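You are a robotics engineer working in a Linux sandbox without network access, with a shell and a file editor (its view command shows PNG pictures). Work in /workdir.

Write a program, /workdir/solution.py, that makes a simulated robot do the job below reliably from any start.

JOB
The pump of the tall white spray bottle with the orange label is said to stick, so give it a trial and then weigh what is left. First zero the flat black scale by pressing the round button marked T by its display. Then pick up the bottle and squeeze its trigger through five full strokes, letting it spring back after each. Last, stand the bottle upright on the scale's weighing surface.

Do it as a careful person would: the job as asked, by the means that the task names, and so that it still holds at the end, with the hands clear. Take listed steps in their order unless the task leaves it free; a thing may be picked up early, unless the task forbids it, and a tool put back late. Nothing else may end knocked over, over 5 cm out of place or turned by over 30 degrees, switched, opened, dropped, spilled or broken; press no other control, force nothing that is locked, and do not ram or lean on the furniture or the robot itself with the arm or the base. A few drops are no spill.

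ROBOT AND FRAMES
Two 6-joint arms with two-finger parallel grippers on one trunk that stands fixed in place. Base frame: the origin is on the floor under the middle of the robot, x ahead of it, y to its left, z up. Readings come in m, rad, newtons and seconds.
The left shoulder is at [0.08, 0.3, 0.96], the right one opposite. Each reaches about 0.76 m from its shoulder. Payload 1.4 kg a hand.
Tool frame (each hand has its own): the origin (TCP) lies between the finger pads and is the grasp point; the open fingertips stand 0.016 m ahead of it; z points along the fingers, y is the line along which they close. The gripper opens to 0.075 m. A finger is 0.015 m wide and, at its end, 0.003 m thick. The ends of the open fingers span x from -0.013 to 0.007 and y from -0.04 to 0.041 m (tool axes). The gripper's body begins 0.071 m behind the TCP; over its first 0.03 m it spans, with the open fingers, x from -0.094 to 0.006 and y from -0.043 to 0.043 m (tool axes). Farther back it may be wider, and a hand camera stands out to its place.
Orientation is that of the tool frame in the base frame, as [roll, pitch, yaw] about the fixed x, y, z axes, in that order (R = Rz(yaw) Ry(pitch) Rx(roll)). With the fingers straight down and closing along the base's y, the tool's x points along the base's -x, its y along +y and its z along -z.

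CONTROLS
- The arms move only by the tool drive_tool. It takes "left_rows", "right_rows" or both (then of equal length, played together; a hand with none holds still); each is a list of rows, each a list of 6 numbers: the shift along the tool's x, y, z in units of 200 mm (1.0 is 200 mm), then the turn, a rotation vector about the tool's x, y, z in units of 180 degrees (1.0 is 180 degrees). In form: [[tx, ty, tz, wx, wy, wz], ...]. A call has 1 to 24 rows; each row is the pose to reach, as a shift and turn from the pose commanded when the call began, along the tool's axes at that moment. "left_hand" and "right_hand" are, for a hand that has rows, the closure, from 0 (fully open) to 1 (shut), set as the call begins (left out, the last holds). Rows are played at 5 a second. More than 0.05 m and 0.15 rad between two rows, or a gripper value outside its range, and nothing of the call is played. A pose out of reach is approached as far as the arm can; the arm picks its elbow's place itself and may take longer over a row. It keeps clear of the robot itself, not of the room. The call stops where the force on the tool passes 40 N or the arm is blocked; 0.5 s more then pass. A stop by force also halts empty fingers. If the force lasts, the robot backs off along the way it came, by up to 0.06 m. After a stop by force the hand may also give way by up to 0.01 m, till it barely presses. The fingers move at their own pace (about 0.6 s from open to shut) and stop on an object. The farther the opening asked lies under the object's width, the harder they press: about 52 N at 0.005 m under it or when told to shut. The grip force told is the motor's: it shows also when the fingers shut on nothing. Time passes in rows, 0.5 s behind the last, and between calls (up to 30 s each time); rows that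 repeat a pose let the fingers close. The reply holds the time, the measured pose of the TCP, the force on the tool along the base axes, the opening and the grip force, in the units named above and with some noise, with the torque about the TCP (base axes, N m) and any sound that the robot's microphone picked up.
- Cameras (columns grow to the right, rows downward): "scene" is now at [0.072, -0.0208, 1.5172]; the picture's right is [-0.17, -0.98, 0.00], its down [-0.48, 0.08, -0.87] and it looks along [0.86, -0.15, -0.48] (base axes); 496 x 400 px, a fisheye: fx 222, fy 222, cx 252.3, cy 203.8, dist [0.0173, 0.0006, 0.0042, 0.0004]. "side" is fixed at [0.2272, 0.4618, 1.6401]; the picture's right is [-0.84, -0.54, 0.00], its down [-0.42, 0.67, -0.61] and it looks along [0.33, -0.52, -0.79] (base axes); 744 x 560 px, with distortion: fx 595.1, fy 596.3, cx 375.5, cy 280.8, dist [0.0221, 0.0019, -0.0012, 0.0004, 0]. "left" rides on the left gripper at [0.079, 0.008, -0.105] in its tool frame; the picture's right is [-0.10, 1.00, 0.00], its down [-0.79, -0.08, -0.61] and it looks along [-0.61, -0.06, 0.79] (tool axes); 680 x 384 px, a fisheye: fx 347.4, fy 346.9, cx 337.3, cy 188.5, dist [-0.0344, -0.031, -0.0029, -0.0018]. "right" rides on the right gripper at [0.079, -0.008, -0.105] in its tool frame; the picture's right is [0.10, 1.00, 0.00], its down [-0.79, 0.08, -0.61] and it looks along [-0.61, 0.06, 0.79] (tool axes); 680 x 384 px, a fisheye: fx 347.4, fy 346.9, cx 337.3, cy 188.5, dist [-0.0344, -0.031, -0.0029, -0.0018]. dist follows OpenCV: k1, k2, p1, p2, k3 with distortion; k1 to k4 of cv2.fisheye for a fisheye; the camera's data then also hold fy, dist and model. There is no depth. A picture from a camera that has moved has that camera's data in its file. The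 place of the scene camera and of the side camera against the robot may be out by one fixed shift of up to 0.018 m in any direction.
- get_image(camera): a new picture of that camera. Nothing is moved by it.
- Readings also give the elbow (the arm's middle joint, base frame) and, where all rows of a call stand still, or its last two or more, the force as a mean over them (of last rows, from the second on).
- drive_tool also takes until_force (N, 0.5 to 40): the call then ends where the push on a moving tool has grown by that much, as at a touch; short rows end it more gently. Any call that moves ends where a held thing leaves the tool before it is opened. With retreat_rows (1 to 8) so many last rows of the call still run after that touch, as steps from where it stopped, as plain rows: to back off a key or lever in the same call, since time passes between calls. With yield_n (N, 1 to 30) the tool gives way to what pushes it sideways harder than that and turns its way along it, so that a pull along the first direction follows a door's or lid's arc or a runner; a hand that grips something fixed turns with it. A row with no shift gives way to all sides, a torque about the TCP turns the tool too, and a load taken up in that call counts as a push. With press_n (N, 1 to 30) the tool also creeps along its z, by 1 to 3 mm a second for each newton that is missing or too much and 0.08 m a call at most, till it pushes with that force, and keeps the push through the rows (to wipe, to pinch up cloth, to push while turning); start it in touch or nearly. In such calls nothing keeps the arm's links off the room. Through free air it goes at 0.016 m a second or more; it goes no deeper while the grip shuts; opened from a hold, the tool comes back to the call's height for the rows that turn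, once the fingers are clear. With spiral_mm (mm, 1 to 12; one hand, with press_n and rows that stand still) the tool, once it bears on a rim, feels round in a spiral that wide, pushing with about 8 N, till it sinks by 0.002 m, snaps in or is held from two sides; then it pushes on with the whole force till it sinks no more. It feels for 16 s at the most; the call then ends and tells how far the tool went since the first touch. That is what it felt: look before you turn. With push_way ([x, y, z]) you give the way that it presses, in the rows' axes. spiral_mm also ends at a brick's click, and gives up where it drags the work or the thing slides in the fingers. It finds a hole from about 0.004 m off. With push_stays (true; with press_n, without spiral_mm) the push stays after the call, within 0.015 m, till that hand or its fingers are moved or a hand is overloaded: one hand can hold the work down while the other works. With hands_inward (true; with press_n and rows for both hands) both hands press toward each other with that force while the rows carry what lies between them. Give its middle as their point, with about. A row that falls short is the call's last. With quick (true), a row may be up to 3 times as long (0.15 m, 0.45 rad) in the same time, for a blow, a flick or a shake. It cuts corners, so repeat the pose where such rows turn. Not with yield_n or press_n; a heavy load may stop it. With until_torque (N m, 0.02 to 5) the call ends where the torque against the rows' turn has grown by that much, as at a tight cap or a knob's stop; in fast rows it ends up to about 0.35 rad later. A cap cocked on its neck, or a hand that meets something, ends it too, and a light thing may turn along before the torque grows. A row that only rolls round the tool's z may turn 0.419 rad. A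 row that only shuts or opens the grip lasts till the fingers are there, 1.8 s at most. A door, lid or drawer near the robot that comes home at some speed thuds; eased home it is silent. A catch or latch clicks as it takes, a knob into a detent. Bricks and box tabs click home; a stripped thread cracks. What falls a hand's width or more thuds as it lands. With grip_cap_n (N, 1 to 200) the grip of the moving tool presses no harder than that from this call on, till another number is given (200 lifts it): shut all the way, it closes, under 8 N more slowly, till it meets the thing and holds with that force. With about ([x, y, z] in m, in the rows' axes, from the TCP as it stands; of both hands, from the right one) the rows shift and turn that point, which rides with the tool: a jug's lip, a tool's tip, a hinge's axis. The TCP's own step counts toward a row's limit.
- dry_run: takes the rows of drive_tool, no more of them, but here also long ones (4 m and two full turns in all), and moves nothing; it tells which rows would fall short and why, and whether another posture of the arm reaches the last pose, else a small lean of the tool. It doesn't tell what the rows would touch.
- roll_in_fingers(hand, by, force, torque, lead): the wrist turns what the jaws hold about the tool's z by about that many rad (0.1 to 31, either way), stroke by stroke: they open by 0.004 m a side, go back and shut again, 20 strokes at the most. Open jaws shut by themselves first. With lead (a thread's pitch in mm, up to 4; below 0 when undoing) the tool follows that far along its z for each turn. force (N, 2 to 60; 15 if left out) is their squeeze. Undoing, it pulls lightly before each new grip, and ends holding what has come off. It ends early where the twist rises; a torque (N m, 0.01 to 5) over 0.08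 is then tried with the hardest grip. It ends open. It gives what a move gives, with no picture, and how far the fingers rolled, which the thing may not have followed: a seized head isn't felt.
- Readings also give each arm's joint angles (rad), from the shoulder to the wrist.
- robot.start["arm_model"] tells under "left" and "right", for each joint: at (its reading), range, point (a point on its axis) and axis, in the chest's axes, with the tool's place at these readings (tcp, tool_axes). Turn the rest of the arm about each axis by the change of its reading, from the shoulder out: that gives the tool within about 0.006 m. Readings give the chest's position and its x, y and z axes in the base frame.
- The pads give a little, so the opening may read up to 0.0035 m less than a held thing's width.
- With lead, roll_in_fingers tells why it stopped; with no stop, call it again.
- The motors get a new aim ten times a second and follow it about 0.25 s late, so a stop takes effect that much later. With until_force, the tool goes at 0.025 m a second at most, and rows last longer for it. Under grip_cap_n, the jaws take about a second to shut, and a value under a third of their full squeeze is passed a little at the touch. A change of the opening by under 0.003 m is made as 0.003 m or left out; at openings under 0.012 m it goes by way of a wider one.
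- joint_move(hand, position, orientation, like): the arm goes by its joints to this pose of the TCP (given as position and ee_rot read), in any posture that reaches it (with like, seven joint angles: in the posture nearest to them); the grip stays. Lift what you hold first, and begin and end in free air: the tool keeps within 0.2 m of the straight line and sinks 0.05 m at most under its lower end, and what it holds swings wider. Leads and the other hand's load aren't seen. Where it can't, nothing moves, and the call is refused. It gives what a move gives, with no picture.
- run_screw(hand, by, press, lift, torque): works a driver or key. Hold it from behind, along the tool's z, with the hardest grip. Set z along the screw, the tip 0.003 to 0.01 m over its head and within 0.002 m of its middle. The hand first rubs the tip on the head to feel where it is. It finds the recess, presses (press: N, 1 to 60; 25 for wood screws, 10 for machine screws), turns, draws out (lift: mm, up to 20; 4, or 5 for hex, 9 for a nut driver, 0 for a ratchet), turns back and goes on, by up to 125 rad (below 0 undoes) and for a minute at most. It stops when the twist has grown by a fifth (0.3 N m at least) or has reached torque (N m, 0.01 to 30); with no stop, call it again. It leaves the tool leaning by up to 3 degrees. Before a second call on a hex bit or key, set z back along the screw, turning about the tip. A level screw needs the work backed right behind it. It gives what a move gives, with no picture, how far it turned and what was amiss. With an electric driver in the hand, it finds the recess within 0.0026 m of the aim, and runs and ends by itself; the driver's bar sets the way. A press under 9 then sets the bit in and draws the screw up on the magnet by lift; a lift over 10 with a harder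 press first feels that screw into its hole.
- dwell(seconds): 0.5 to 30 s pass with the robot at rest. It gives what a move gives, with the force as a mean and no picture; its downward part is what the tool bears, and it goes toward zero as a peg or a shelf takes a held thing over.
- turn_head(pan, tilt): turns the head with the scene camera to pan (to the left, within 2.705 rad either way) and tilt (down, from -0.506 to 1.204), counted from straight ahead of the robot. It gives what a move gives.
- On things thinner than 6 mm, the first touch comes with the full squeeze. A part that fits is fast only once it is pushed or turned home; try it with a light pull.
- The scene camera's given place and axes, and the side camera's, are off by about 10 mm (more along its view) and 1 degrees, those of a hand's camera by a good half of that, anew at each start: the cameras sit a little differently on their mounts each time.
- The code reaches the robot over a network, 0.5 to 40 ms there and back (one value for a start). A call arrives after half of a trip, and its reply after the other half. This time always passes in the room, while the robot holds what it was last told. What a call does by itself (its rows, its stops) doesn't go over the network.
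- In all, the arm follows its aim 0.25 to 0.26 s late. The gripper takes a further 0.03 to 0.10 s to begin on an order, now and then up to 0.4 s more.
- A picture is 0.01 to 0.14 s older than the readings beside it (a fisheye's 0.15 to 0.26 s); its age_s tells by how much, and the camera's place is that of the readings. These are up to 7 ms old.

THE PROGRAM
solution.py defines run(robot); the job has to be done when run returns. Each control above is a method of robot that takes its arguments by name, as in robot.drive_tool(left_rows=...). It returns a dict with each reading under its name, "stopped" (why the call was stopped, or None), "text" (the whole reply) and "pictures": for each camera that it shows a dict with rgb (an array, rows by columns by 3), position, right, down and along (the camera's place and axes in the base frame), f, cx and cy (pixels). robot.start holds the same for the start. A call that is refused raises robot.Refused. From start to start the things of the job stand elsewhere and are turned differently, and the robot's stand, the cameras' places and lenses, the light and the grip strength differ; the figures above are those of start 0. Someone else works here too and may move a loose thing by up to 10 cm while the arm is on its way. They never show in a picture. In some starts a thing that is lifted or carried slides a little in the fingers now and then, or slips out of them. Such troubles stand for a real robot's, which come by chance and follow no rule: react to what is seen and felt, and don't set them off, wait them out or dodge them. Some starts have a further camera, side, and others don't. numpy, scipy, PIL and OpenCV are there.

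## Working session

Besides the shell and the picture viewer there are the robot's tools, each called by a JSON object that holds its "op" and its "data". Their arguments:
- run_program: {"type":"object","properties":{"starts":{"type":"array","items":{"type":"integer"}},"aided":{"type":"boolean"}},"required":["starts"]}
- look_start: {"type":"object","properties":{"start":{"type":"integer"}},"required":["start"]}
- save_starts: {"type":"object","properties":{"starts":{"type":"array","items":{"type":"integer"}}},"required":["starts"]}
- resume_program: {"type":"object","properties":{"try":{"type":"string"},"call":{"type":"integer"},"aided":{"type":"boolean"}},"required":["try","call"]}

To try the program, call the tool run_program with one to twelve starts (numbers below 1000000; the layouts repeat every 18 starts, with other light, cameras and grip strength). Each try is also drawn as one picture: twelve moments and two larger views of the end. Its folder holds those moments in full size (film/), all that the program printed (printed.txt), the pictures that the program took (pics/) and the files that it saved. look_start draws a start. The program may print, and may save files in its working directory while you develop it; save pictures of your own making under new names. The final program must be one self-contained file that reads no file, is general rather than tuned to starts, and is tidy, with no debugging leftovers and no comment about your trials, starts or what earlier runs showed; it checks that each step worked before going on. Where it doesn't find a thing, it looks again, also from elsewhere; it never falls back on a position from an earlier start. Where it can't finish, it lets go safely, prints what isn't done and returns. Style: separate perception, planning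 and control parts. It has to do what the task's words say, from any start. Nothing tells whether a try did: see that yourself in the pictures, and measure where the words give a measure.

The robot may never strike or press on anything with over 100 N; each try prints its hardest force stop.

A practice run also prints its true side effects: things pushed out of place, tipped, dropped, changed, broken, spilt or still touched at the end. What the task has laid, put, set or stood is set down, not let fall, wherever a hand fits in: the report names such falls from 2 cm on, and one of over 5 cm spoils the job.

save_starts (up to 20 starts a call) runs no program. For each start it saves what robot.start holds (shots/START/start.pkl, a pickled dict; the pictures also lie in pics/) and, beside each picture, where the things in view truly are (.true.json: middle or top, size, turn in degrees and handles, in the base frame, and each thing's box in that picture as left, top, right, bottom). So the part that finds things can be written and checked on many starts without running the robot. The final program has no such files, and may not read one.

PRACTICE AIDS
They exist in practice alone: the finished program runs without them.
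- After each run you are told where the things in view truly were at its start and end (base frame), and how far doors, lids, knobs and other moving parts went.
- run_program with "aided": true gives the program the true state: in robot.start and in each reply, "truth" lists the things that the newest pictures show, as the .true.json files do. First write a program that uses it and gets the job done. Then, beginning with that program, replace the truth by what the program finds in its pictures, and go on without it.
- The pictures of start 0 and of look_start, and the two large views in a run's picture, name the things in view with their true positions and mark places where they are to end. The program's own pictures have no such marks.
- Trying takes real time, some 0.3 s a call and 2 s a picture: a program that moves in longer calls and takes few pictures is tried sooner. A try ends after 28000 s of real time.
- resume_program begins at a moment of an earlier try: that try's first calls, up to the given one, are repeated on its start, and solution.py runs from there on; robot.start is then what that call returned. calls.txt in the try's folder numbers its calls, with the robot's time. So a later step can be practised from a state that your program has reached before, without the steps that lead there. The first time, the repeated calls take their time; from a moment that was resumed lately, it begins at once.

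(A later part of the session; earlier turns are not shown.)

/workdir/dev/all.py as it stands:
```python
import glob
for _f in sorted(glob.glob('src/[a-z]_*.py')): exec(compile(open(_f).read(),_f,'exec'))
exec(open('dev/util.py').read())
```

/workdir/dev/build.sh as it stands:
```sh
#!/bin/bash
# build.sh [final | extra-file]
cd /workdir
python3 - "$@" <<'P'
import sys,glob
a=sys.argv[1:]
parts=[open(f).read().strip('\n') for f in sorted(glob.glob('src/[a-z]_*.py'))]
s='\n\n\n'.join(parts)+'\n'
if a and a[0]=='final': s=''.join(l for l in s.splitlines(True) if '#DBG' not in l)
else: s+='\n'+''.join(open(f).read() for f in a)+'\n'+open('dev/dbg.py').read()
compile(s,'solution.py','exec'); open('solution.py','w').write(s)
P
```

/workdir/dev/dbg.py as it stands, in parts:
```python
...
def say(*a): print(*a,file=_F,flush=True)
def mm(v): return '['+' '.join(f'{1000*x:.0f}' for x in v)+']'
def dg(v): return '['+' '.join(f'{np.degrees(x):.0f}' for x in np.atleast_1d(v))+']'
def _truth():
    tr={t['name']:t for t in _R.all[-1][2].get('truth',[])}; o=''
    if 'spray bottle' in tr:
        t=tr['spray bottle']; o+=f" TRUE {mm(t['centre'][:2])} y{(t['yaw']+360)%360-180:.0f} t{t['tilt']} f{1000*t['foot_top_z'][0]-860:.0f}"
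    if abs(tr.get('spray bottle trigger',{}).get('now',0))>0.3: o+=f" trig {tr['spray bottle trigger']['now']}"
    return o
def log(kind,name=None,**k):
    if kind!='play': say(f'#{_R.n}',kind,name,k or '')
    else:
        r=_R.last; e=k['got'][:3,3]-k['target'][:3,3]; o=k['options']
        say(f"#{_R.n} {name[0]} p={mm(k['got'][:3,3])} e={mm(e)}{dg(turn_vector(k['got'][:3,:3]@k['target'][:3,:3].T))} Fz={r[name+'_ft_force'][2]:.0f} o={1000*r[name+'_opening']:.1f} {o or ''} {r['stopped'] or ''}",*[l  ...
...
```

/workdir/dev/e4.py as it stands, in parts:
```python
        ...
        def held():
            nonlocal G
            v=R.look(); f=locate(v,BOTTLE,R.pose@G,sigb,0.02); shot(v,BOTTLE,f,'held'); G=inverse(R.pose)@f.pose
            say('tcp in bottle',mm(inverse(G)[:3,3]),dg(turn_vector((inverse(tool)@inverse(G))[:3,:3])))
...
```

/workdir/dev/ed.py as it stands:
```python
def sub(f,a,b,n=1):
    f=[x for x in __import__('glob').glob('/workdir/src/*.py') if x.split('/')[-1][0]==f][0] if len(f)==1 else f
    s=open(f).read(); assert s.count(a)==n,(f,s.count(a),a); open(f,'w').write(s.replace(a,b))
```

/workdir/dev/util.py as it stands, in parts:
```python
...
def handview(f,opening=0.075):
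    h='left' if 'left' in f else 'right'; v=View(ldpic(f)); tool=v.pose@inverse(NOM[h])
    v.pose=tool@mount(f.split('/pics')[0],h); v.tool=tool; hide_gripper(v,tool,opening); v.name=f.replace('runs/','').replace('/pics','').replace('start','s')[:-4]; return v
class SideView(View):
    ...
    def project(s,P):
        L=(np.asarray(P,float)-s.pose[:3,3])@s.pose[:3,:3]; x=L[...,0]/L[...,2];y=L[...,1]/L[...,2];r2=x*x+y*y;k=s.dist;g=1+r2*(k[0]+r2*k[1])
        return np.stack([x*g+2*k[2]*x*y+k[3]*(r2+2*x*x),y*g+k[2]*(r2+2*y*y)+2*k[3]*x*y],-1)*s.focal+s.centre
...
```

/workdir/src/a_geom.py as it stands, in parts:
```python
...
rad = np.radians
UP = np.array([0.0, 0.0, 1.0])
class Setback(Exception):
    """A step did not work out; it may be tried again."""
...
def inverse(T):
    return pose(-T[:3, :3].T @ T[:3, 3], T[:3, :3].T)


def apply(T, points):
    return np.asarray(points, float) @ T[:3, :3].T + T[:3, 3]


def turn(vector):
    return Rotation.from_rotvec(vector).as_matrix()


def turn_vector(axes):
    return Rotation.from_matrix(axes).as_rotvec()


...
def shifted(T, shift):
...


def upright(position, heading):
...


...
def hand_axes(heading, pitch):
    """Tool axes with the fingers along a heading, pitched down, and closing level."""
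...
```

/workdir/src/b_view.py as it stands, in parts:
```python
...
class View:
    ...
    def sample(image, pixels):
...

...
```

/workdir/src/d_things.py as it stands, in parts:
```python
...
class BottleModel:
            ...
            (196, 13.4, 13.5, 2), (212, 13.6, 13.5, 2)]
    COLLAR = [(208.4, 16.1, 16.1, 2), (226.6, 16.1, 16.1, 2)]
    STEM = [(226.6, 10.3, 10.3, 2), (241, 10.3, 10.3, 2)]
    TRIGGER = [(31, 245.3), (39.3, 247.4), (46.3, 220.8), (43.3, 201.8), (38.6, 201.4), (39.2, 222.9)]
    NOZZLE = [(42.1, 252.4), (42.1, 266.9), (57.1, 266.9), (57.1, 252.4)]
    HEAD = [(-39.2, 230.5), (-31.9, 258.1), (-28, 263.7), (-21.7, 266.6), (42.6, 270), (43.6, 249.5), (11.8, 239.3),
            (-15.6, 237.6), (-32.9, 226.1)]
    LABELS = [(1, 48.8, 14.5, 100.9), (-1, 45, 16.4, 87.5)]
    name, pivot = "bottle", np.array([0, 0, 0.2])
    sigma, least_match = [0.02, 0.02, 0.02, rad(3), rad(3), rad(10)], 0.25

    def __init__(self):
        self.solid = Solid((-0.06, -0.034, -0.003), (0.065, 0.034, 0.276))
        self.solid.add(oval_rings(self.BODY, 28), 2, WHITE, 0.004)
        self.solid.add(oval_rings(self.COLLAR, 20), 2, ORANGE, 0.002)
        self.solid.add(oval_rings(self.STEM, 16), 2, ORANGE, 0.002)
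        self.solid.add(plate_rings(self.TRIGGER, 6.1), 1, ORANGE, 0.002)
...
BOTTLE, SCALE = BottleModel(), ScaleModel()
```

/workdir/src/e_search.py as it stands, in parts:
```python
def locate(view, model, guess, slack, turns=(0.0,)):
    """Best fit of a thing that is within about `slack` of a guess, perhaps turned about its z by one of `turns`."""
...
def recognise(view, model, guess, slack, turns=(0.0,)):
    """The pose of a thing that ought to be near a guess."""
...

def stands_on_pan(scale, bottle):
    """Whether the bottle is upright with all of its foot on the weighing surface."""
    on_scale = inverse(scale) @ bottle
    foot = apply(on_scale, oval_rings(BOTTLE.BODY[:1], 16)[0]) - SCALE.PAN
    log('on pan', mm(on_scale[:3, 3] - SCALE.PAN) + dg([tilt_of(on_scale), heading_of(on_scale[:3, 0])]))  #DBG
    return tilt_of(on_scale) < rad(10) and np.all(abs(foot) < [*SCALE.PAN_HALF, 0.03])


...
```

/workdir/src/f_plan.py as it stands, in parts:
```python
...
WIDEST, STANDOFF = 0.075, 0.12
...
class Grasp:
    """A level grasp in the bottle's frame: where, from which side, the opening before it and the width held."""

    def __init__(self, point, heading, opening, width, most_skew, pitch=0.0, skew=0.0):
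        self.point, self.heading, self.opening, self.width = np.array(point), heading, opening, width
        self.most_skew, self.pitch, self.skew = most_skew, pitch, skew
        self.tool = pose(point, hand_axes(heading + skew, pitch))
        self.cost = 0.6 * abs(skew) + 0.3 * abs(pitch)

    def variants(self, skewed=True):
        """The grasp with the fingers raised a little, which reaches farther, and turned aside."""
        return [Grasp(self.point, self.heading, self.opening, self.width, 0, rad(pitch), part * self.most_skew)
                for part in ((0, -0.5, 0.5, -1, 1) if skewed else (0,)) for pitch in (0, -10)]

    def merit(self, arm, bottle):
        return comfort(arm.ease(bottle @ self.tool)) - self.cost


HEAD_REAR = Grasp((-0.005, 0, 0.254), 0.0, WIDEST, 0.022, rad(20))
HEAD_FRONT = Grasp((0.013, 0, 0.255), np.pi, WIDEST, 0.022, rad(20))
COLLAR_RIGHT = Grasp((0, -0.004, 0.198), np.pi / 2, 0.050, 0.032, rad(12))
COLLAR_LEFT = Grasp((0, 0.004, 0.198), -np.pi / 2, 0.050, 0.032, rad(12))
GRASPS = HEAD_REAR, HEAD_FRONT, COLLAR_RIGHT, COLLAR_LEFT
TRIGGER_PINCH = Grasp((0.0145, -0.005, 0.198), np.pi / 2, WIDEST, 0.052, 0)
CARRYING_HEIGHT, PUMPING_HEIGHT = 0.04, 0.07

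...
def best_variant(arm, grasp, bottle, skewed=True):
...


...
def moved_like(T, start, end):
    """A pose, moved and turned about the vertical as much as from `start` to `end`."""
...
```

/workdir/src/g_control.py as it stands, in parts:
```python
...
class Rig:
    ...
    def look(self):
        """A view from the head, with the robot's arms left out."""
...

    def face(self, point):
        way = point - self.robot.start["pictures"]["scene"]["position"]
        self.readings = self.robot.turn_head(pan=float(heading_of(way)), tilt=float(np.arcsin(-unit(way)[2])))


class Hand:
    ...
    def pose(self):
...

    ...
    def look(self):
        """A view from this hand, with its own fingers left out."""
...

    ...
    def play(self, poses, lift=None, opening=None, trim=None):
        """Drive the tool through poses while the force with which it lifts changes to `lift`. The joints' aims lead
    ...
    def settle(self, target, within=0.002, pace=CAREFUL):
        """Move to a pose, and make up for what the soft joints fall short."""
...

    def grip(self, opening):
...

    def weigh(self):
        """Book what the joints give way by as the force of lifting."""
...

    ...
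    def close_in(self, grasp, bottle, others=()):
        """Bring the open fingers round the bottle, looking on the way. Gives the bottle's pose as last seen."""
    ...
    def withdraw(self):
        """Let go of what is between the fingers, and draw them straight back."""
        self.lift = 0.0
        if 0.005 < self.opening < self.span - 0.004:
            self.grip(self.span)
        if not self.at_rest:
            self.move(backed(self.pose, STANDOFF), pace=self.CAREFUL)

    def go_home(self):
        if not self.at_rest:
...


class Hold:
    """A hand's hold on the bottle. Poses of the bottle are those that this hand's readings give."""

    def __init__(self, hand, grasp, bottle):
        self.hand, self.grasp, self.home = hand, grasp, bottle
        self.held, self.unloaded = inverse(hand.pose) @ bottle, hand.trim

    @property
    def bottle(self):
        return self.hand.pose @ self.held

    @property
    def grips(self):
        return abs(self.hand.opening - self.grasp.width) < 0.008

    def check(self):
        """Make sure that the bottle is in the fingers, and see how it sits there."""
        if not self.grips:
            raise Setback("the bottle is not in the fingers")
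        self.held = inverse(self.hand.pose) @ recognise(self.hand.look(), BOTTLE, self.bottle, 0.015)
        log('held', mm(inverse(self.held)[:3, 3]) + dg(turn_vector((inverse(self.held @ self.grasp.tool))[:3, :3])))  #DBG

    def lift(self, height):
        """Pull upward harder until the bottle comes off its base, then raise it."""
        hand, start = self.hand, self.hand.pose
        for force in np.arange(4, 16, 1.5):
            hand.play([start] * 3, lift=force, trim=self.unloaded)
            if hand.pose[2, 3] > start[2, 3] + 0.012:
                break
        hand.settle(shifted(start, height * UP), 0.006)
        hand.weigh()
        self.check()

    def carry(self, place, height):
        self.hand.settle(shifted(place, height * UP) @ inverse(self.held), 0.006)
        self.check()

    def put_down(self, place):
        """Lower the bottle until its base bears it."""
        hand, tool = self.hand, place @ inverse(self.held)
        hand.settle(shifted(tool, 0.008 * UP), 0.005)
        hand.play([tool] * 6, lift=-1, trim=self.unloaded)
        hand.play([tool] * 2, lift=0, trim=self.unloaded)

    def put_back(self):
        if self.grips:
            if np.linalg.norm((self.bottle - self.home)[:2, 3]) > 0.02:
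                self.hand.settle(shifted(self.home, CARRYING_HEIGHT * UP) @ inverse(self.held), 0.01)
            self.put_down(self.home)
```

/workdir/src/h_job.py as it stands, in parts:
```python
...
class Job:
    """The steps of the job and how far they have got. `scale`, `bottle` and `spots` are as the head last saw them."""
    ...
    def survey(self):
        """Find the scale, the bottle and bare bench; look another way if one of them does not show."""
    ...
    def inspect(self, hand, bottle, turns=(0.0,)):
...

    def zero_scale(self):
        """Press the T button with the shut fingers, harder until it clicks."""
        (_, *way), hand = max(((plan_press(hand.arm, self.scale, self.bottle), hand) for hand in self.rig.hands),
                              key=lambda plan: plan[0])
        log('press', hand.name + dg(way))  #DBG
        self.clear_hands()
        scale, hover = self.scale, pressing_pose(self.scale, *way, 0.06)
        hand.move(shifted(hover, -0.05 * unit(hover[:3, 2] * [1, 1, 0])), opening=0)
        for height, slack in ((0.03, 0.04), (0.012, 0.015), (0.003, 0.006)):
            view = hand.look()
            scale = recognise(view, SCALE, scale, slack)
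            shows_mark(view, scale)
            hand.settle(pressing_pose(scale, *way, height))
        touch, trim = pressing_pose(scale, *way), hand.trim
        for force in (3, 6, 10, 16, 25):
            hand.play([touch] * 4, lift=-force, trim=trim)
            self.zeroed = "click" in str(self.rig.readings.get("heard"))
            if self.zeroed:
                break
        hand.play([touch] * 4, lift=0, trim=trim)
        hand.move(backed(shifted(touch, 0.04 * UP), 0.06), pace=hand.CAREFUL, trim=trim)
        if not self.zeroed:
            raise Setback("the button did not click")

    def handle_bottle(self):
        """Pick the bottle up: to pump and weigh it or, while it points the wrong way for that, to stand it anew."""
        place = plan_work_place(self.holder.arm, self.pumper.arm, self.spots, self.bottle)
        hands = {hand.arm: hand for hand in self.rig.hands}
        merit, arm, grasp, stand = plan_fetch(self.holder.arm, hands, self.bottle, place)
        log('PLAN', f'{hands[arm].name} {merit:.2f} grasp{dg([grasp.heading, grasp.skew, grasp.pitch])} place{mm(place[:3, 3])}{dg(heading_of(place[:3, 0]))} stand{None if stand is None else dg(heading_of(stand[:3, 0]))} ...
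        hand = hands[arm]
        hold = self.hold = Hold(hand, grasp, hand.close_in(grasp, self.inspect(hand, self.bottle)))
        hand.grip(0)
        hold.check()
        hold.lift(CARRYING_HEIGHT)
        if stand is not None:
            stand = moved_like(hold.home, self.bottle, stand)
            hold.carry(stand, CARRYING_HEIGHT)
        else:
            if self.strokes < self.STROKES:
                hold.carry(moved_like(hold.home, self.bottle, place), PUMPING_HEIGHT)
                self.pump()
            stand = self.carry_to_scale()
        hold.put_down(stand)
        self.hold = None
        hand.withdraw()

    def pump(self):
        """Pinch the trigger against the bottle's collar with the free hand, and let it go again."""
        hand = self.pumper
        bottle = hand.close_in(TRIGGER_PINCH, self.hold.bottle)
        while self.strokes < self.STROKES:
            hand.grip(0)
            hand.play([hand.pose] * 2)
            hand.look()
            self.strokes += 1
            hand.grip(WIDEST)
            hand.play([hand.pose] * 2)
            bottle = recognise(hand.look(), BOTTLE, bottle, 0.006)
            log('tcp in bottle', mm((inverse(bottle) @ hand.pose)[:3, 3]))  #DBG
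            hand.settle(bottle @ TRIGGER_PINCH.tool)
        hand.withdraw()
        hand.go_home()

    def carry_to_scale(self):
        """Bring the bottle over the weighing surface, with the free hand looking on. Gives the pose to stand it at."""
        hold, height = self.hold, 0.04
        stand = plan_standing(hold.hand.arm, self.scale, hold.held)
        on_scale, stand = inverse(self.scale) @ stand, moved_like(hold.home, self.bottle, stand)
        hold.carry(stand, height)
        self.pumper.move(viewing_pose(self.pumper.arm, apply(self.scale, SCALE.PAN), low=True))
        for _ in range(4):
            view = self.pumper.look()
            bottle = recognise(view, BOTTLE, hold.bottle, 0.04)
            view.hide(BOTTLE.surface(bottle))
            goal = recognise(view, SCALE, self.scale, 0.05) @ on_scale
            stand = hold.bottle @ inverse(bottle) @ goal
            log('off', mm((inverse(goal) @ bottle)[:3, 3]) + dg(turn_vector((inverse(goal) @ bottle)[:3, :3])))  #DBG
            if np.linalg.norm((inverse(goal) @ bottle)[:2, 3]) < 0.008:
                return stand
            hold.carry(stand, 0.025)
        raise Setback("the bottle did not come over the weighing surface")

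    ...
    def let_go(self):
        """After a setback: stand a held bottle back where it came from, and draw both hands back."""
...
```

```bash
cd /workdir
cat > dev/e5.py <<'P'
def run(robot):
    job=Job(robot); job.survey(); hand=job.pumper
    m,grasp=max((best_variant(hand.arm,g,job.bottle) for g in GRASPS),key=lambda w:w[0])
    say('grasp',m,dg([grasp.heading,grasp.skew,grasp.pitch]))
    def T(): return _truth()
    for rep in range(3):
        hold=job.hold=Hold(hand,grasp,hand.close_in(grasp,job.inspect(hand,job.bottle)))
        try:
            hand.grip(0); hold.check()
            for k in range(3):
                hold.lift(0.02); hand.play([hand.pose]*10); hold.check(); say('CYCLE',k,T())
                if k<2: hold.put_down(hold.home)
            for cap in (35,25,18,13,10,7,5):
                rep=robot.drive_tool(right_rows=[[0]*6]*6,right_hand=1.0,grip_cap_n=cap); job.rig.readings=rep
                say('CAP',cap,rep['right_grip_force'],mm(hand.pose[:3,3]),rep['right_opening'],T(),rep['stopped'])
                if hand.opening<0.01 or hand.pose[2,3]>hold.home[2,3]+grasp.point[2]+0.045: return
            return
        except Setback as e:
            say('SETBACK',e); job.let_go(); job.survey()
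P
dev/build.sh dev/e5.py
```

```text
(no output)
```

{"op": "run_program", "data": {"starts": [2,3,5], "aided": true}}

```text
start 2: the program ran to its end; ended at 89 s after 69 calls; force stops 0; side effects: spray is still touched; picture: runs/008_start2/film.png
truly, at the start (base frame, m): parts scale tare button middle [0.529, 0.045, 0.879], slid to -0.0 (shut 0.0, open 0.002); spray bottle middle [0.611, -0.135, 0.995], turned -24.0 degrees; spray bottle trigger middle [0.577, -0.12, 1.085], turned to -0.0 degrees (shut 0.0, open 20.0); parts scale pan top [0.633, 0.1, 0.878], turned -90.0 degrees; big nut middle [0.55, 0.48, 0.864], turned -50.0 degrees; parts scale middle [0.615, 0.1, 0.869], turned -90.0 degrees; long bolt middle [0.591, 0.531, 0.865], turned 20.0 degrees; big nut middle [0.642, 0.505, 0.864], turned -70.0 degrees; big nut middle [0.66, 0.485, 0.864], turned -90.0 degrees; wire brush middle [0.756, 0.27, 0.88], turned -88.0 degrees; right workbench drawer middle [0.729, -0.369, 0.735], slid to 0.0 (shut 0.0, open 0.544); long bolt middle [0.647, 0.568, 0.865], turned -138.0 degrees; left workbench drawer middle [0.729, 0.369, 0.735], slid to 0.0 (shut 0.0, open 0.544); long bolt middle [0.698, 0.518, 0.865], turned -98.0 degrees; cross screwdriver middle [0.775, -0.38, 0.875], turned 98.0 degrees; hammer middle [0.798, -0.09, 0.876], turned -93.0 degrees
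truly, at the end (base frame, m): parts scale tare button middle [0.529, 0.045, 0.879], slid to -0.0 (shut 0.0, open 0.002); spray bottle middle [0.61, -0.133, 0.996], turned -25.0 degrees; spray bottle trigger middle [0.58, -0.118, 1.087], turned to -0.0 degrees (shut 0.0, open 20.0); parts scale pan top [0.633, 0.1, 0.878], turned -90.0 degrees; hammer middle [0.798, -0.09, 0.876], turned -93.0 degrees; parts scale middle [0.615, 0.1, 0.869], turned -90.0 degrees; big nut middle [0.55, 0.48, 0.864], turned -50.0 degrees; started screw middle [0.9, -0.14, 0.902], turned to 0.0 degrees (shut 0.0, open 1656.0); started nail middle [0.91, -0.02, 0.911], slid to 0.0 (shut 0.0, open 0.024); pine batten middle [0.905, -0.08, 0.882], turned -95.0 degrees; long bolt middle [0.591, 0.531, 0.865], turned 20.0 degrees; cross screwdriver middle [0.775, -0.38, 0.875], turned 98.0 degrees; big nut middle [0.642, 0.505, 0.864], turned -70.0 degrees; big nut middle [0.66, 0.485, 0.864], turned -90.0 degrees; vice screw bar middle [0.41, 0.7, 0.906], turned to 0.0 degrees (shut 0.0, open 200.0); vice jaw middle [0.485, 0.7, 0.93], slid to 0.0 (shut 0.0, open 0.08)
truly, parts that move: parts scale tare button slides from 0 (shut) to 2 (open) mm: -0 at the start, -0 to -0 on the way, -0 at the end; spray bottle trigger turns from 0 (shut) to 20 (open) degrees: -0 at the start, -0 to -0 on the way, -0 at the end; right workbench drawer slides from 0 (shut) to 544 (open) mm: 0 at the start, 0 to 0 on the way, 0 at the end; left workbench drawer slides from 0 (shut) to 544 (open) mm: 0 at the start, 0 to 0 on the way, 0 at the end; vice screw bar turns from 0 (shut) to 200 (open) degrees: 0 at the start, 0 to 0 on the way, 0 at the end; vice jaw slides from 0 (shut) to 80 (open) mm: 0 at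 the start, 0 to 0 on the way, 0 at the end; started screw turns from 0 (shut) to 1656 (open) degrees: 0 at the start, 0 to 0 on the way, 0 at the end; started nail slides from 0 (shut) to 24 (open) mm: 0 at the start, 0 to 0 on the way, 0 at the end
calls 69 t=89 cpu=7

start 3: the program ran to its end; ended at 125 s after 99 calls; force stops 0; side effects: spray is still touched; picture: runs/008_start3/film.png
truly, at the start (base frame, m): parts scale tare button middle [0.579, 0.095, 0.879], slid to -0.0 (shut 0.0, open 0.002); spray bottle middle [0.614, -0.205, 0.995], turned 176.0 degrees; spray bottle trigger middle [0.651, -0.208, 1.085], turned to -0.0 degrees (shut 0.0, open 20.0); parts scale pan top [0.683, 0.15, 0.878], turned -90.0 degrees; big nut middle [0.6, 0.53, 0.864], turned -50.0 degrees; parts scale middle [0.665, 0.15, 0.869], turned -90.0 degrees; long bolt middle [0.641, 0.581, 0.865], turned 20.0 degrees; big nut middle [0.692, 0.555, 0.864], turned -70.0 degrees; big nut middle [0.71, 0.535, 0.864], turned -90.0 degrees; wire brush middle [0.806, 0.32, 0.88], turned -88.0 degrees; right workbench drawer middle [0.779, -0.319, 0.735], slid to 0.0 (shut 0.0, open 0.544); left workbench drawer middle [0.779, 0.419, 0.735], slid to 0.0 (shut 0.0, open 0.544); cross screwdriver middle [0.825, -0.33, 0.875], turned 98.0 degrees; long bolt middle [0.697, 0.618, 0.865], turned -138.0 degrees; long bolt middle [0.748, 0.568, 0.865], turned -98.0 degrees
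truly, at the end (base frame, m): parts scale tare button middle [0.579, 0.095, 0.879], slid to -0.0 (shut 0.0, open 0.002); spray bottle middle [0.625, -0.201, 0.995], turned 178.0 degrees; spray bottle trigger middle [0.661, -0.202, 1.085], turned to -0.0 degrees (shut 0.0, open 20.0); parts scale pan top [0.683, 0.15, 0.878], turned -90.0 degrees; hammer middle [0.848, -0.04, 0.876], turned -93.0 degrees; cross screwdriver middle [0.825, -0.33, 0.875], turned 98.0 degrees; big nut middle [0.6, 0.53, 0.864], turned -50.0 degrees; parts scale middle [0.665, 0.15, 0.869], turned -90.0 degrees; started screw middle [0.95, -0.09, 0.902], turned to 0.0 degrees (shut 0.0, open 1656.0); steel parts dish middle [0.95, -0.3, 0.881], turned -90.0 degrees; right workbench drawer middle [0.779, -0.319, 0.735], slid to 0.0 (shut 0.0, open 0.544)
truly, parts that move: parts scale tare button slides from 0 (shut) to 2 (open) mm: -0 at the start, -0 to -0 on the way, -0 at the end; spray bottle trigger turns from 0 (shut) to 20 (open) degrees: -0 at the start, -0 to -0 on the way, -0 at the end; right workbench drawer slides from 0 (shut) to 544 (open) mm: 0 at the start, 0 to 0 on the way, 0 at the end; left workbench drawer slides from 0 (shut) to 544 (open) mm: 0 at the start, 0 to 0 on the way, 0 at the end; started screw turns from 0 (shut) to 1656 (open) degrees: 0 at the start, 0 to 0 on the way, 0 at the end
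calls 99 t=125 cpu=13

start 5: the program ran to its end; ended at 88 s after 69 calls; force stops 0; side effects: spray is still touched; picture: runs/008_start5/film.png
truly, at the start (base frame, m): parts scale tare button middle [0.529, 0.095, 0.879], slid to -0.0 (shut 0.0, open 0.002); spray bottle middle [0.642, -0.155, 0.995], turned -162.0 degrees; spray bottle trigger middle [0.677, -0.144, 1.085], turned to -0.0 degrees (shut 0.0, open 20.0); parts scale pan top [0.633, 0.15, 0.878], turned -90.0 degrees; parts scale middle [0.615, 0.15, 0.869], turned -90.0 degrees; big nut middle [0.55, 0.53, 0.864], turned -50.0 degrees; long bolt middle [0.591, 0.581, 0.865], turned 20.0 degrees; big nut middle [0.66, 0.535, 0.864], turned -90.0 degrees; big nut middle [0.642, 0.555, 0.864], turned -70.0 degrees; wire brush middle [0.756, 0.32, 0.88], turned -88.0 degrees; right workbench drawer middle [0.729, -0.319, 0.735], slid to 0.0 (shut 0.0, open 0.544); left workbench drawer middle [0.729, 0.419, 0.735], slid to 0.0 (shut 0.0, open 0.544); cross screwdriver middle [0.775, -0.33, 0.875], turned 98.0 degrees; long bolt middle [0.698, 0.568, 0.865], turned -98.0 degrees; long bolt middle [0.647, 0.618, 0.865], turned -138.0 degrees; hammer middle [0.798, -0.04, 0.876], turned -93.0 degrees
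truly, at the end (base frame, m): parts scale tare button middle [0.529, 0.095, 0.879], slid to -0.0 (shut 0.0, open 0.002); spray bottle middle [0.648, -0.158, 0.996], turned -162.0 degrees; spray bottle trigger middle [0.68, -0.146, 1.087], turned to -0.0 degrees (shut 0.0, open 20.0); parts scale pan top [0.633, 0.15, 0.878], turned -90.0 degrees; hammer middle [0.798, -0.04, 0.876], turned -93.0 degrees; cross screwdriver middle [0.775, -0.33, 0.875], turned 98.0 degrees; parts scale middle [0.615, 0.15, 0.869], turned -90.0 degrees; big nut middle [0.55, 0.53, 0.864], turned -50.0 degrees; pine batten middle [0.905, -0.03, 0.882], turned -95.0 degrees; steel parts dish middle [0.9, -0.3, 0.881], turned -90.0 degrees; started nail middle [0.91, 0.03, 0.911], slid to 0.0 (shut 0.0, open 0.024); long bolt middle [0.591, 0.581, 0.865], turned 20.0 degrees; right workbench drawer middle [0.729, -0.319, 0.735], slid to 0.0 (shut 0.0, open 0.544); big nut middle [0.642, 0.555, 0.864], turned -70.0 degrees; big nut middle [0.66, 0.535, 0.864], turned -90.0 degrees
truly, parts that move: parts scale tare button slides from 0 (shut) to 2 (open) mm: -0 at the start, -0 to -0 on the way, -0 at the end; spray bottle trigger turns from 0 (shut) to 20 (open) degrees: -0 at the start, -0 to -0 on the way, -0 at the end; right workbench drawer slides from 0 (shut) to 544 (open) mm: 0 at the start, 0 to 0 on the way, 0 at the end; left workbench drawer slides from 0 (shut) to 544 (open) mm: 0 at the start, 0 to 0 on the way, 0 at the end; started nail slides from 0 (shut) to 24 (open) mm: 0 at the start, 0 to 0 on the way, 0 at the end
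calls 69 t=88 cpu=7
```

```bash
cd /workdir && for s in 2 3 5; do echo == $s; grep -E 'grasp|CYCLE|CAP|SETB|held|stopped' runs/008_start$s/log.txt | cut -c1-110; done
```

```text
== 2
grasp 0.9593209345292084 [180 0 0]
#24 held [12 -1 255][0 2 -0] 
#32 held [12 -1 255][0 2 -0] 
#34 held [12 -0 255][2 2 1] 
CYCLE 0  TRUE [614 -135] y156 t0 f16
#46 held [12 -2 255][0 2 -1] 
#48 held [12 -2 255][-0 3 -1] 
CYCLE 1  TRUE [613 -136] y154 t0 f17
#60 held [12 -1 255][1 2 1] 
#62 held [12 -1 255][2 2 1] 
CYCLE 2  TRUE [613 -134] y155 t1 f17
CAP 35 32.6 [601 -130 1134] 0.0241  TRUE [613 -135] y155 t1 f18 None
CAP 25 26.6 [601 -130 1134] 0.0241  TRUE [613 -134] y155 t1 f17 None
CAP 18 16.1 [601 -130 1134] 0.0241  TRUE [613 -135] y155 t1 f18 None
CAP 13 16.1 [601 -130 1135] 0.0241  TRUE [613 -134] y155 t1 f18 None
CAP 10 10.3 [601 -130 1135] 0.0241  TRUE [612 -134] y155 t1 f18 None
CAP 7 10.4 [601 -130 1135] 0.0241  TRUE [612 -134] y155 t1 f18 None
CAP 5 5.2 [601 -130 1137] 0.0241  TRUE [610 -133] y155 t2 f-1 None
== 3
grasp 0.9906774823509736 [0 0 0]
#24 held [-4 -0 254][-1 -1 0] 
#29 r p=[607 -207 1220] e=[-4 -1 107][5 -17 0] Fz=-1 o=0.0 L10.0 stopped in row 4 (right hand): the held thing
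SETBACK the right arm was stopped: stopped in row 4 (right hand): the held thing left the tool; the commanded 
#52 held [-5 -0 255][-0 -2 1] 
#60 held [-6 -0 255][-1 -2 0] 
#62 held [-6 -0 255][-1 -2 0] 
CYCLE 0  TRUE [627 -201] y-3 t0 f14
#74 held [-6 -0 254][-0 -2 0] 
#76 held [-5 -0 254][-0 -2 0] 
CYCLE 1  TRUE [627 -200] y-1 t1 f16
#90 held [-5 -0 255][-0 -2 0] 
#92 held [-6 -0 254][-0 -2 0] 
CYCLE 2  TRUE [625 -202] y-2 t0 f16
CAP 35 29.9 [620 -202 1138] 0.0239  TRUE [625 -202] y-2 t0 f17 None
CAP 25 24.9 [620 -203 1138] 0.0239  TRUE [625 -202] y-2 t1 f18 None
CAP 18 19.9 [620 -203 1139] 0.0239  TRUE [625 -202] y-2 t0 f18 None
CAP 13 15.4 [620 -203 1139] 0.024  TRUE [625 -202] y-2 t0 f18 None
CAP 10 10.6 [620 -202 1139] 0.024  TRUE [625 -202] y-2 t0 f19 None
CAP 7 10.1 [620 -203 1140] 0.024  TRUE [625 -202] y-2 t0 f19 None
CAP 5 5.1 [620 -203 1140] 0.024  TRUE [625 -201] y-2 t0 f0 None
== 5
grasp 0.9841406364151347 [0 0 0]
#25 held [-6 0 252][2 -0 0] 
#33 held [-6 0 252][2 -0 0] 
#35 held [-6 0 252][1 -0 0] 
CYCLE 0  TRUE [645 -156] y18 t0 f17
#46 held [-6 1 252][1 -0 0] 
#48 held [-5 1 252][1 -0 0] 
CYCLE 1  TRUE [643 -160] y18 t1 f16
#60 held [-6 0 252][2 -0 0] 
#62 held [-6 0 252][2 -0 0] 
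CYCLE 2  TRUE [645 -160] y18 t1 f19
CAP 35 36.2 [649 -161 1127] 0.0239  TRUE [645 -159] y18 t1 f19 None
CAP 25 24.5 [649 -160 1127] 0.0239  TRUE [645 -159] y18 t1 f20 None
CAP 18 18.3 [649 -160 1127] 0.0239  TRUE [645 -159] y18 t1 f20 None
CAP 13 12.0 [649 -160 1128] 0.0241  TRUE [645 -159] y18 t1 f20 None
CAP 10 12.2 [649 -160 1128] 0.0241  TRUE [645 -159] y18 t1 f21 None
CAP 7 6.1 [649 -160 1130] 0.0241  TRUE [647 -159] y18 t1 f2 None
CAP 5 5.9 [649 -160 1131] 0.0241  TRUE [648 -158] y18 t2 f-1 None
```

```bash
cd /workdir; ls runs/007_start1/pics | tail -32 | head -24 | tr '\n' ' '; rm -f v/a.png; python3 - <<'P'
import cv2,glob,numpy as np
d='/workdir/runs/007_start1/'
fs=sorted(glob.glob(d+'pics/*right.png'))
ims=[cv2.resize(cv2.imread(f)[::-1,::-1],None,fx=1,fy=1) for f in fs[-4:-3]]
ims+=[cv2.resize(cv2.imread(d+f),(680,384)) for f in('fit_159_bottle.jpg','fit_143_bottle.jpg','fit_196_scale.jpg')]
ims[0]=cv2.imread(fs[-3])[::-1,::-1]
cv2.imwrite('/workdir/v/a.png',np.vstack([np.hstack(ims[:2]),np.hstack(ims[2:])]))
P
```

```text
180_right.json 180_right.png 183_right.json 183_right.png 186_right.json 186_right.png 190_right.json 190_right.png 193_right.json 193_right.png 198_right.json 198_right.png 201_right.json 201_right.png 204_right.json 204_right.png 207_right.json 207_right.png 215_right.json 215_right.png 218_right.json 218_right.png 224_left.json 224_left.png 
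```

View /workdir/v/a.png

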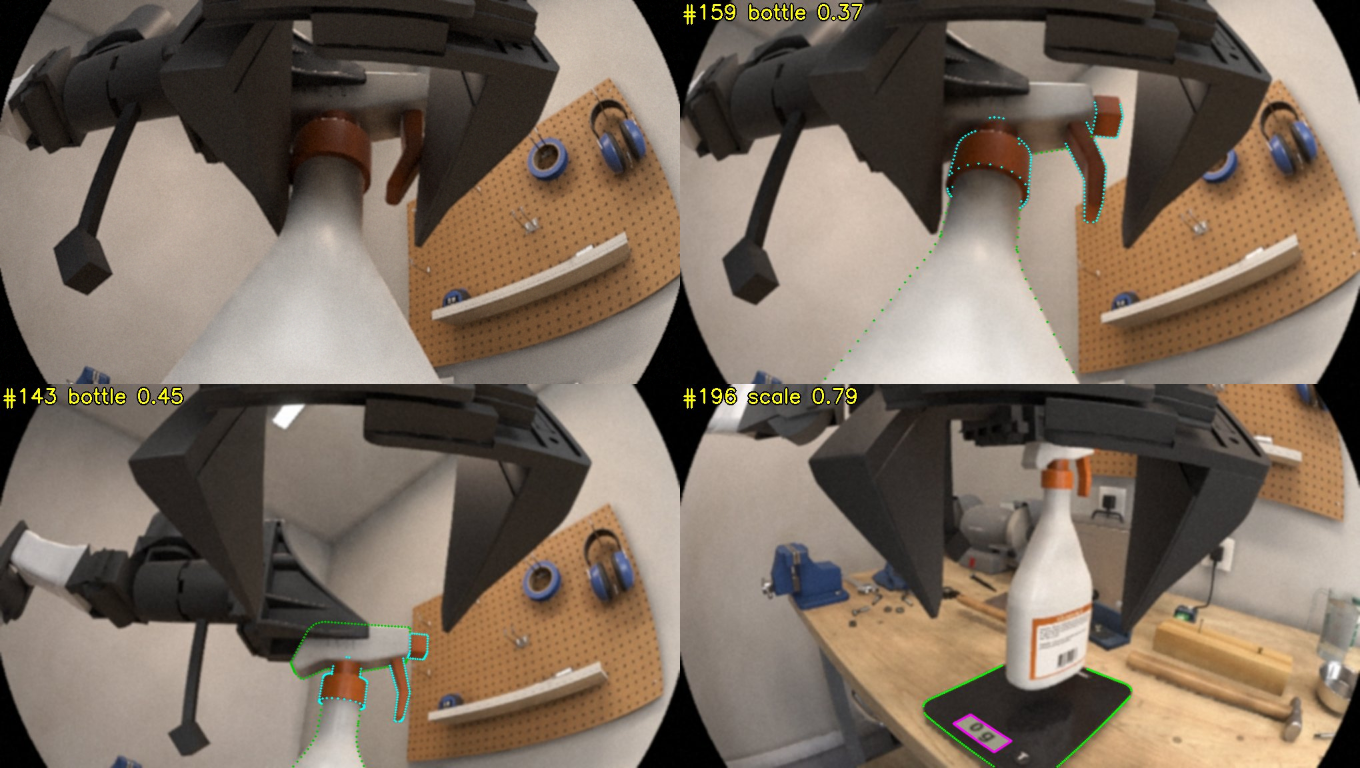

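```bash
cd /workdir && python3 - <<'P'
exec(open('dev/ed.py').read())
sub('d','''    name, pivot = "bottle"''','''    HINGE, BLADE = np.array([35.5, 0, 248]) / 1000, np.linspace((42.5, 0, 219), (41, 0, 204), 10) / 1000
    name, pivot = "bottle"''')
sub('e','''def stands_on_pan(''','''def trigger_pull(view, bottle):
    """The angle by which the trigger is pulled in from its rest."""
    angles = rad(np.arange(-8, 29))
    blades = BOTTLE.HINGE + (BOTTLE.BLADE - BOTTLE.HINGE) @ turn(-np.outer(angles, [0, 1, 0]))
    warmth = view.sample(view.warmth, view.project(apply(bottle, blades))).mean(1)
    log('trigger', dg(np.average(angles, weights=warmth >= warmth.max() - 0.2 * np.ptp(warmth))) + f' {warmth.max():.2f}')  #DBG
    return np.average(angles, weights=warmth >= warmth.max() - 0.2 * np.ptp(warmth))


def stands_on_pan(''')
sub('f','''    def __init__(self, point, heading, opening, width, most_skew, pitch=0.0, skew=0.0):
        self.point, self.heading, self.opening, self.width = np.array(point), heading, opening, width
        self.most_skew, self.pitch, self.skew = most_skew, pitch, skew
''','''    def __init__(self, point, heading, opening, width, flat, pitch=0.0, skew=0.0):
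        self.point, self.heading, self.opening, self.width = np.array(point), heading, opening, width
        self.flat, self.pitch, self.skew = flat, pitch, skew
''')
sub('f','''the opening before it and the width held."""''','''the opening before it, the width held, and
    whether it is on flat faces, which turn square to the fingers."""''')
sub('f','''        return [Grasp(self.point, self.heading, self.opening, self.width, 0, rad(pitch), part * self.most_skew)
''','''        most = rad(20 if self.flat else 12)
        return [Grasp(self.point, self.heading, self.opening, self.width, self.flat, rad(pitch), part * most)
''')
sub('f','(-0.005, 0, 0.254), 0.0, WIDEST, 0.022, rad(20))','(-0.005, 0, 0.249), 0.0, WIDEST, 0.024, True)')
sub('f','(0.013, 0, 0.255), np.pi, WIDEST, 0.022, rad(20))','(0.011, 0, 0.251), np.pi, WIDEST, 0.024, True)')
sub('f','0.050, 0.032, rad(12))','0.050, 0.032, False)',2)
sub('f','WIDEST, 0.052, 0)','WIDEST, 0.052, False, rad(-8))')
sub('f','= 0.04, 0.07','= 0.035, 0.065')
s=open('src/g_control.py').read()
s=s[:s.index('class Hold:')]+'''class Hold:
    """A hand's hold on the bottle. Poses of the bottle are those that this hand's readings give."""
    MOST_SLIDE = 0.01

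    def __init__(self, hand, grasp, bottle):
        self.hand, self.grasp, self.home, self.unloaded = hand, grasp, bottle, hand.trim
        self.held = inverse(hand.pose) @ bottle @ upright((0, 0, 0), grasp.skew * grasp.flat)

    @property
    def bottle(self):
        return self.hand.pose @ self.held

    @property
    def grips(self):
        return abs(self.hand.opening - self.grasp.width) < 0.008

    def feel(self):
        if not self.grips:
            raise Setback("the bottle is not in the fingers")

    def check(self):
        """Make sure that the bottle is in the fingers, and see how it sits there."""
        self.feel()
        self.held = inverse(self.hand.pose) @ recognise(self.hand.look(), BOTTLE, self.bottle, 0.02)
        log('held', mm(inverse(self.held)[:3, 3]) + dg(turn_vector((inverse(self.held @ self.grasp.tool))[:3, :3])) + _truth())  #DBG
        if inverse(self.held)[2, 3] - self.grasp.point[2] > self.MOST_SLIDE:
            raise Setback("the bottle has slid in the fingers")

    def lift(self):
        """Grip, pull upward harder until the bottle comes off its base, and raise it."""
        hand = self.hand
        hand.grip(0)
        self.check()
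        start = hand.pose
        for force in np.arange(4, 16, 1.5):
            hand.play([start] * 3, lift=force, trim=self.unloaded)
            if hand.pose[2, 3] > start[2, 3] + 0.01:
                break
        hand.settle(shifted(start, CARRYING_HEIGHT * UP), 0.007)
        hand.weigh()
        self.check()

    def carry(self, place, height):
        self.hand.settle(shifted(place, height * UP) @ inverse(self.held), 0.007)
        self.check()

    def put_down(self, place):
        """Lower the bottle until its base bears it, and free the fingers from it."""
        hand, grasp, tool = self.hand, self.grasp, place @ inverse(self.held)
        hand.settle(shifted(tool, 0.008 * UP), 0.006)
        hand.play([tool] * 6, lift=-2, trim=self.unloaded)
        hand.grip(grasp.opening if grasp.flat else grasp.width + 0.012)
        bottle = self.bottle
        for _ in range(0 if grasp.flat else 3):
            bottle = recognise(hand.look(), BOTTLE, bottle, 0.015)
            log('freeing', mm((inverse(bottle) @ hand.pose)[:3, 3]) + dg(turn_vector((inverse(bottle @ grasp.tool) @ hand.pose)[:3, :3])) + _truth())  #DBG
            if np.linalg.norm((inverse(hand.pose) @ bottle @ grasp.tool)[:2, 3]) < 0.004:
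                break
            hand.settle(bottle @ grasp.tool, 0.003)
        hand.grip(grasp.opening)

    def put_back(self):
        """Stand the bottle where it was taken from, whichever way it points now."""
        if self.grips:
            place = moved_like(self.home, self.home, pose(self.home[:3, 3], self.bottle[:3, :3]))
            if np.linalg.norm((self.bottle - self.home)[:2, 3]) > 0.03:
                place = self.home
                self.hand.settle(shifted(place, (CARRYING_HEIGHT + SCALE.HEIGHT) * UP) @ inverse(self.held), 0.01)
            self.put_down(place)
'''
open('src/g_control.py','w').write(s)
sub('g','''        self.lift = 0.0
        if 0.005 < self.opening < self.span - 0.004:
            self.grip(self.span)
''','''        if 0.005 < self.opening < self.span - 0.004:
            if self.lift > 0:
                self.play([self.pose] * 10, lift=-2)
            self.grip(self.span)
        self.lift = 0.0
''')
sub('h','''        hand.grip(0)
        hold.check()
        hold.lift(CARRYING_HEIGHT)
''','''        hold.lift()
''')
s=open('src/h_job.py').read()
a=s.index("        hand = self.pumper\n        bottle = hand.close_in"); b=s.index("        hand.withdraw()\n        hand.go_home()")
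s=s[:a]+'''        hand = self.pumper
        first = bottle = hand.close_in(TRIGGER_PINCH, self.hold.bottle)
        while self.strokes < self.STROKES:
            hand.grip(0)
            full = self.rig.heard("click") or abs(hand.opening - TRIGGER_PINCH.width) < 0.003
            self.strokes += full
            log('STROKE', f'{self.strokes} {hand.opening} {self.rig.heard("click")}')  #DBG
            hand.grip(WIDEST)
            self.hold.feel()
            if not full:
                raise Setback("the trigger did not go through a full stroke")
            bottle = self.await_trigger(bottle)
            if first[2, 3] - bottle[2, 3] > Hold.MOST_SLIDE:
                raise Setback("the bottle has slid in the fingers")
            hand.settle(bottle @ TRIGGER_PINCH.tool, 0.003)
'''+s[b:]
open('src/h_job.py','w').write(s)
sub('h','''    def carry_to_scale(self):''','''    def await_trigger(self, bottle):
        """Wait until the trigger is seen to have sprung back. Gives the bottle's pose."""
        for _ in range(4):
            self.rig.wait(0.5)
            view = self.pumper.look()
            bottle = recognise(view, BOTTLE, bottle, 0.008)
            log('tcp in bottle', mm((inverse(bottle) @ self.pumper.pose)[:3, 3]))  #DBG
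            if trigger_pull(view, bottle) < rad(5):
                return bottle
        raise Setback("the trigger did not spring back")

    def carry_to_scale(self):''')
sub('h','''"click" in str(self.rig.readings.get("heard"))''','self.rig.heard("click")')
sub('g','''    def face(self, point):''','''    def heard(self, sound):
        return sound in str(self.readings.get("heard"))

    def wait(self, seconds):
        self.readings = self.robot.dwell(seconds=seconds)

    def face(self, point):''')
sub('h',"hold, height = self.hold, 0.04\n","hold = self.hold\n")
sub('h',"hold.carry(stand, height)","hold.carry(stand, CARRYING_HEIGHT)")
P
dev/build.sh; cat > dev/t10.py <<'P'
exec(open('dev/all.py').read())
mm=lambda v:'';dg=lambda v:str(np.degrees(v).round(1));log=lambda *a:print(*a,end=' '); shot=lambda *a:0
c=pickle.load(open('runs/007_start1/calls.pkl','rb'))
for n in (180,183,186,190,193,198,201,204,207,215):
    v=handview(f'runs/007_start1/pics/{n}_right.png',0.075 if n in(183,190,198,207) else 0.052)
    f=locate(v,BOTTLE,v.tool@inverse(pose((0.0145,-0.005,0.198),hand_axes(np.pi/2,0))),0.008); print(n,round(f.match,2),end=' '); trigger_pull(v,f.pose); print()
P
python3 dev/t10.py
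```

```text
180 0.31 trigger -1.0 0.78 
183 0.24 trigger 22.5 0.82 
186 0.31 trigger -1.0 0.76 
190 0.26 trigger 22.5 0.92 
193 0.31 trigger -1.0 0.81 
198 0.25 trigger 22.5 0.89 
201 0.32 trigger -1.0 0.82 
204 0.31 trigger 21.5 0.83 
207 0.35 trigger -0.5 0.84 
215 0.28 trigger 21.5 0.83 
```

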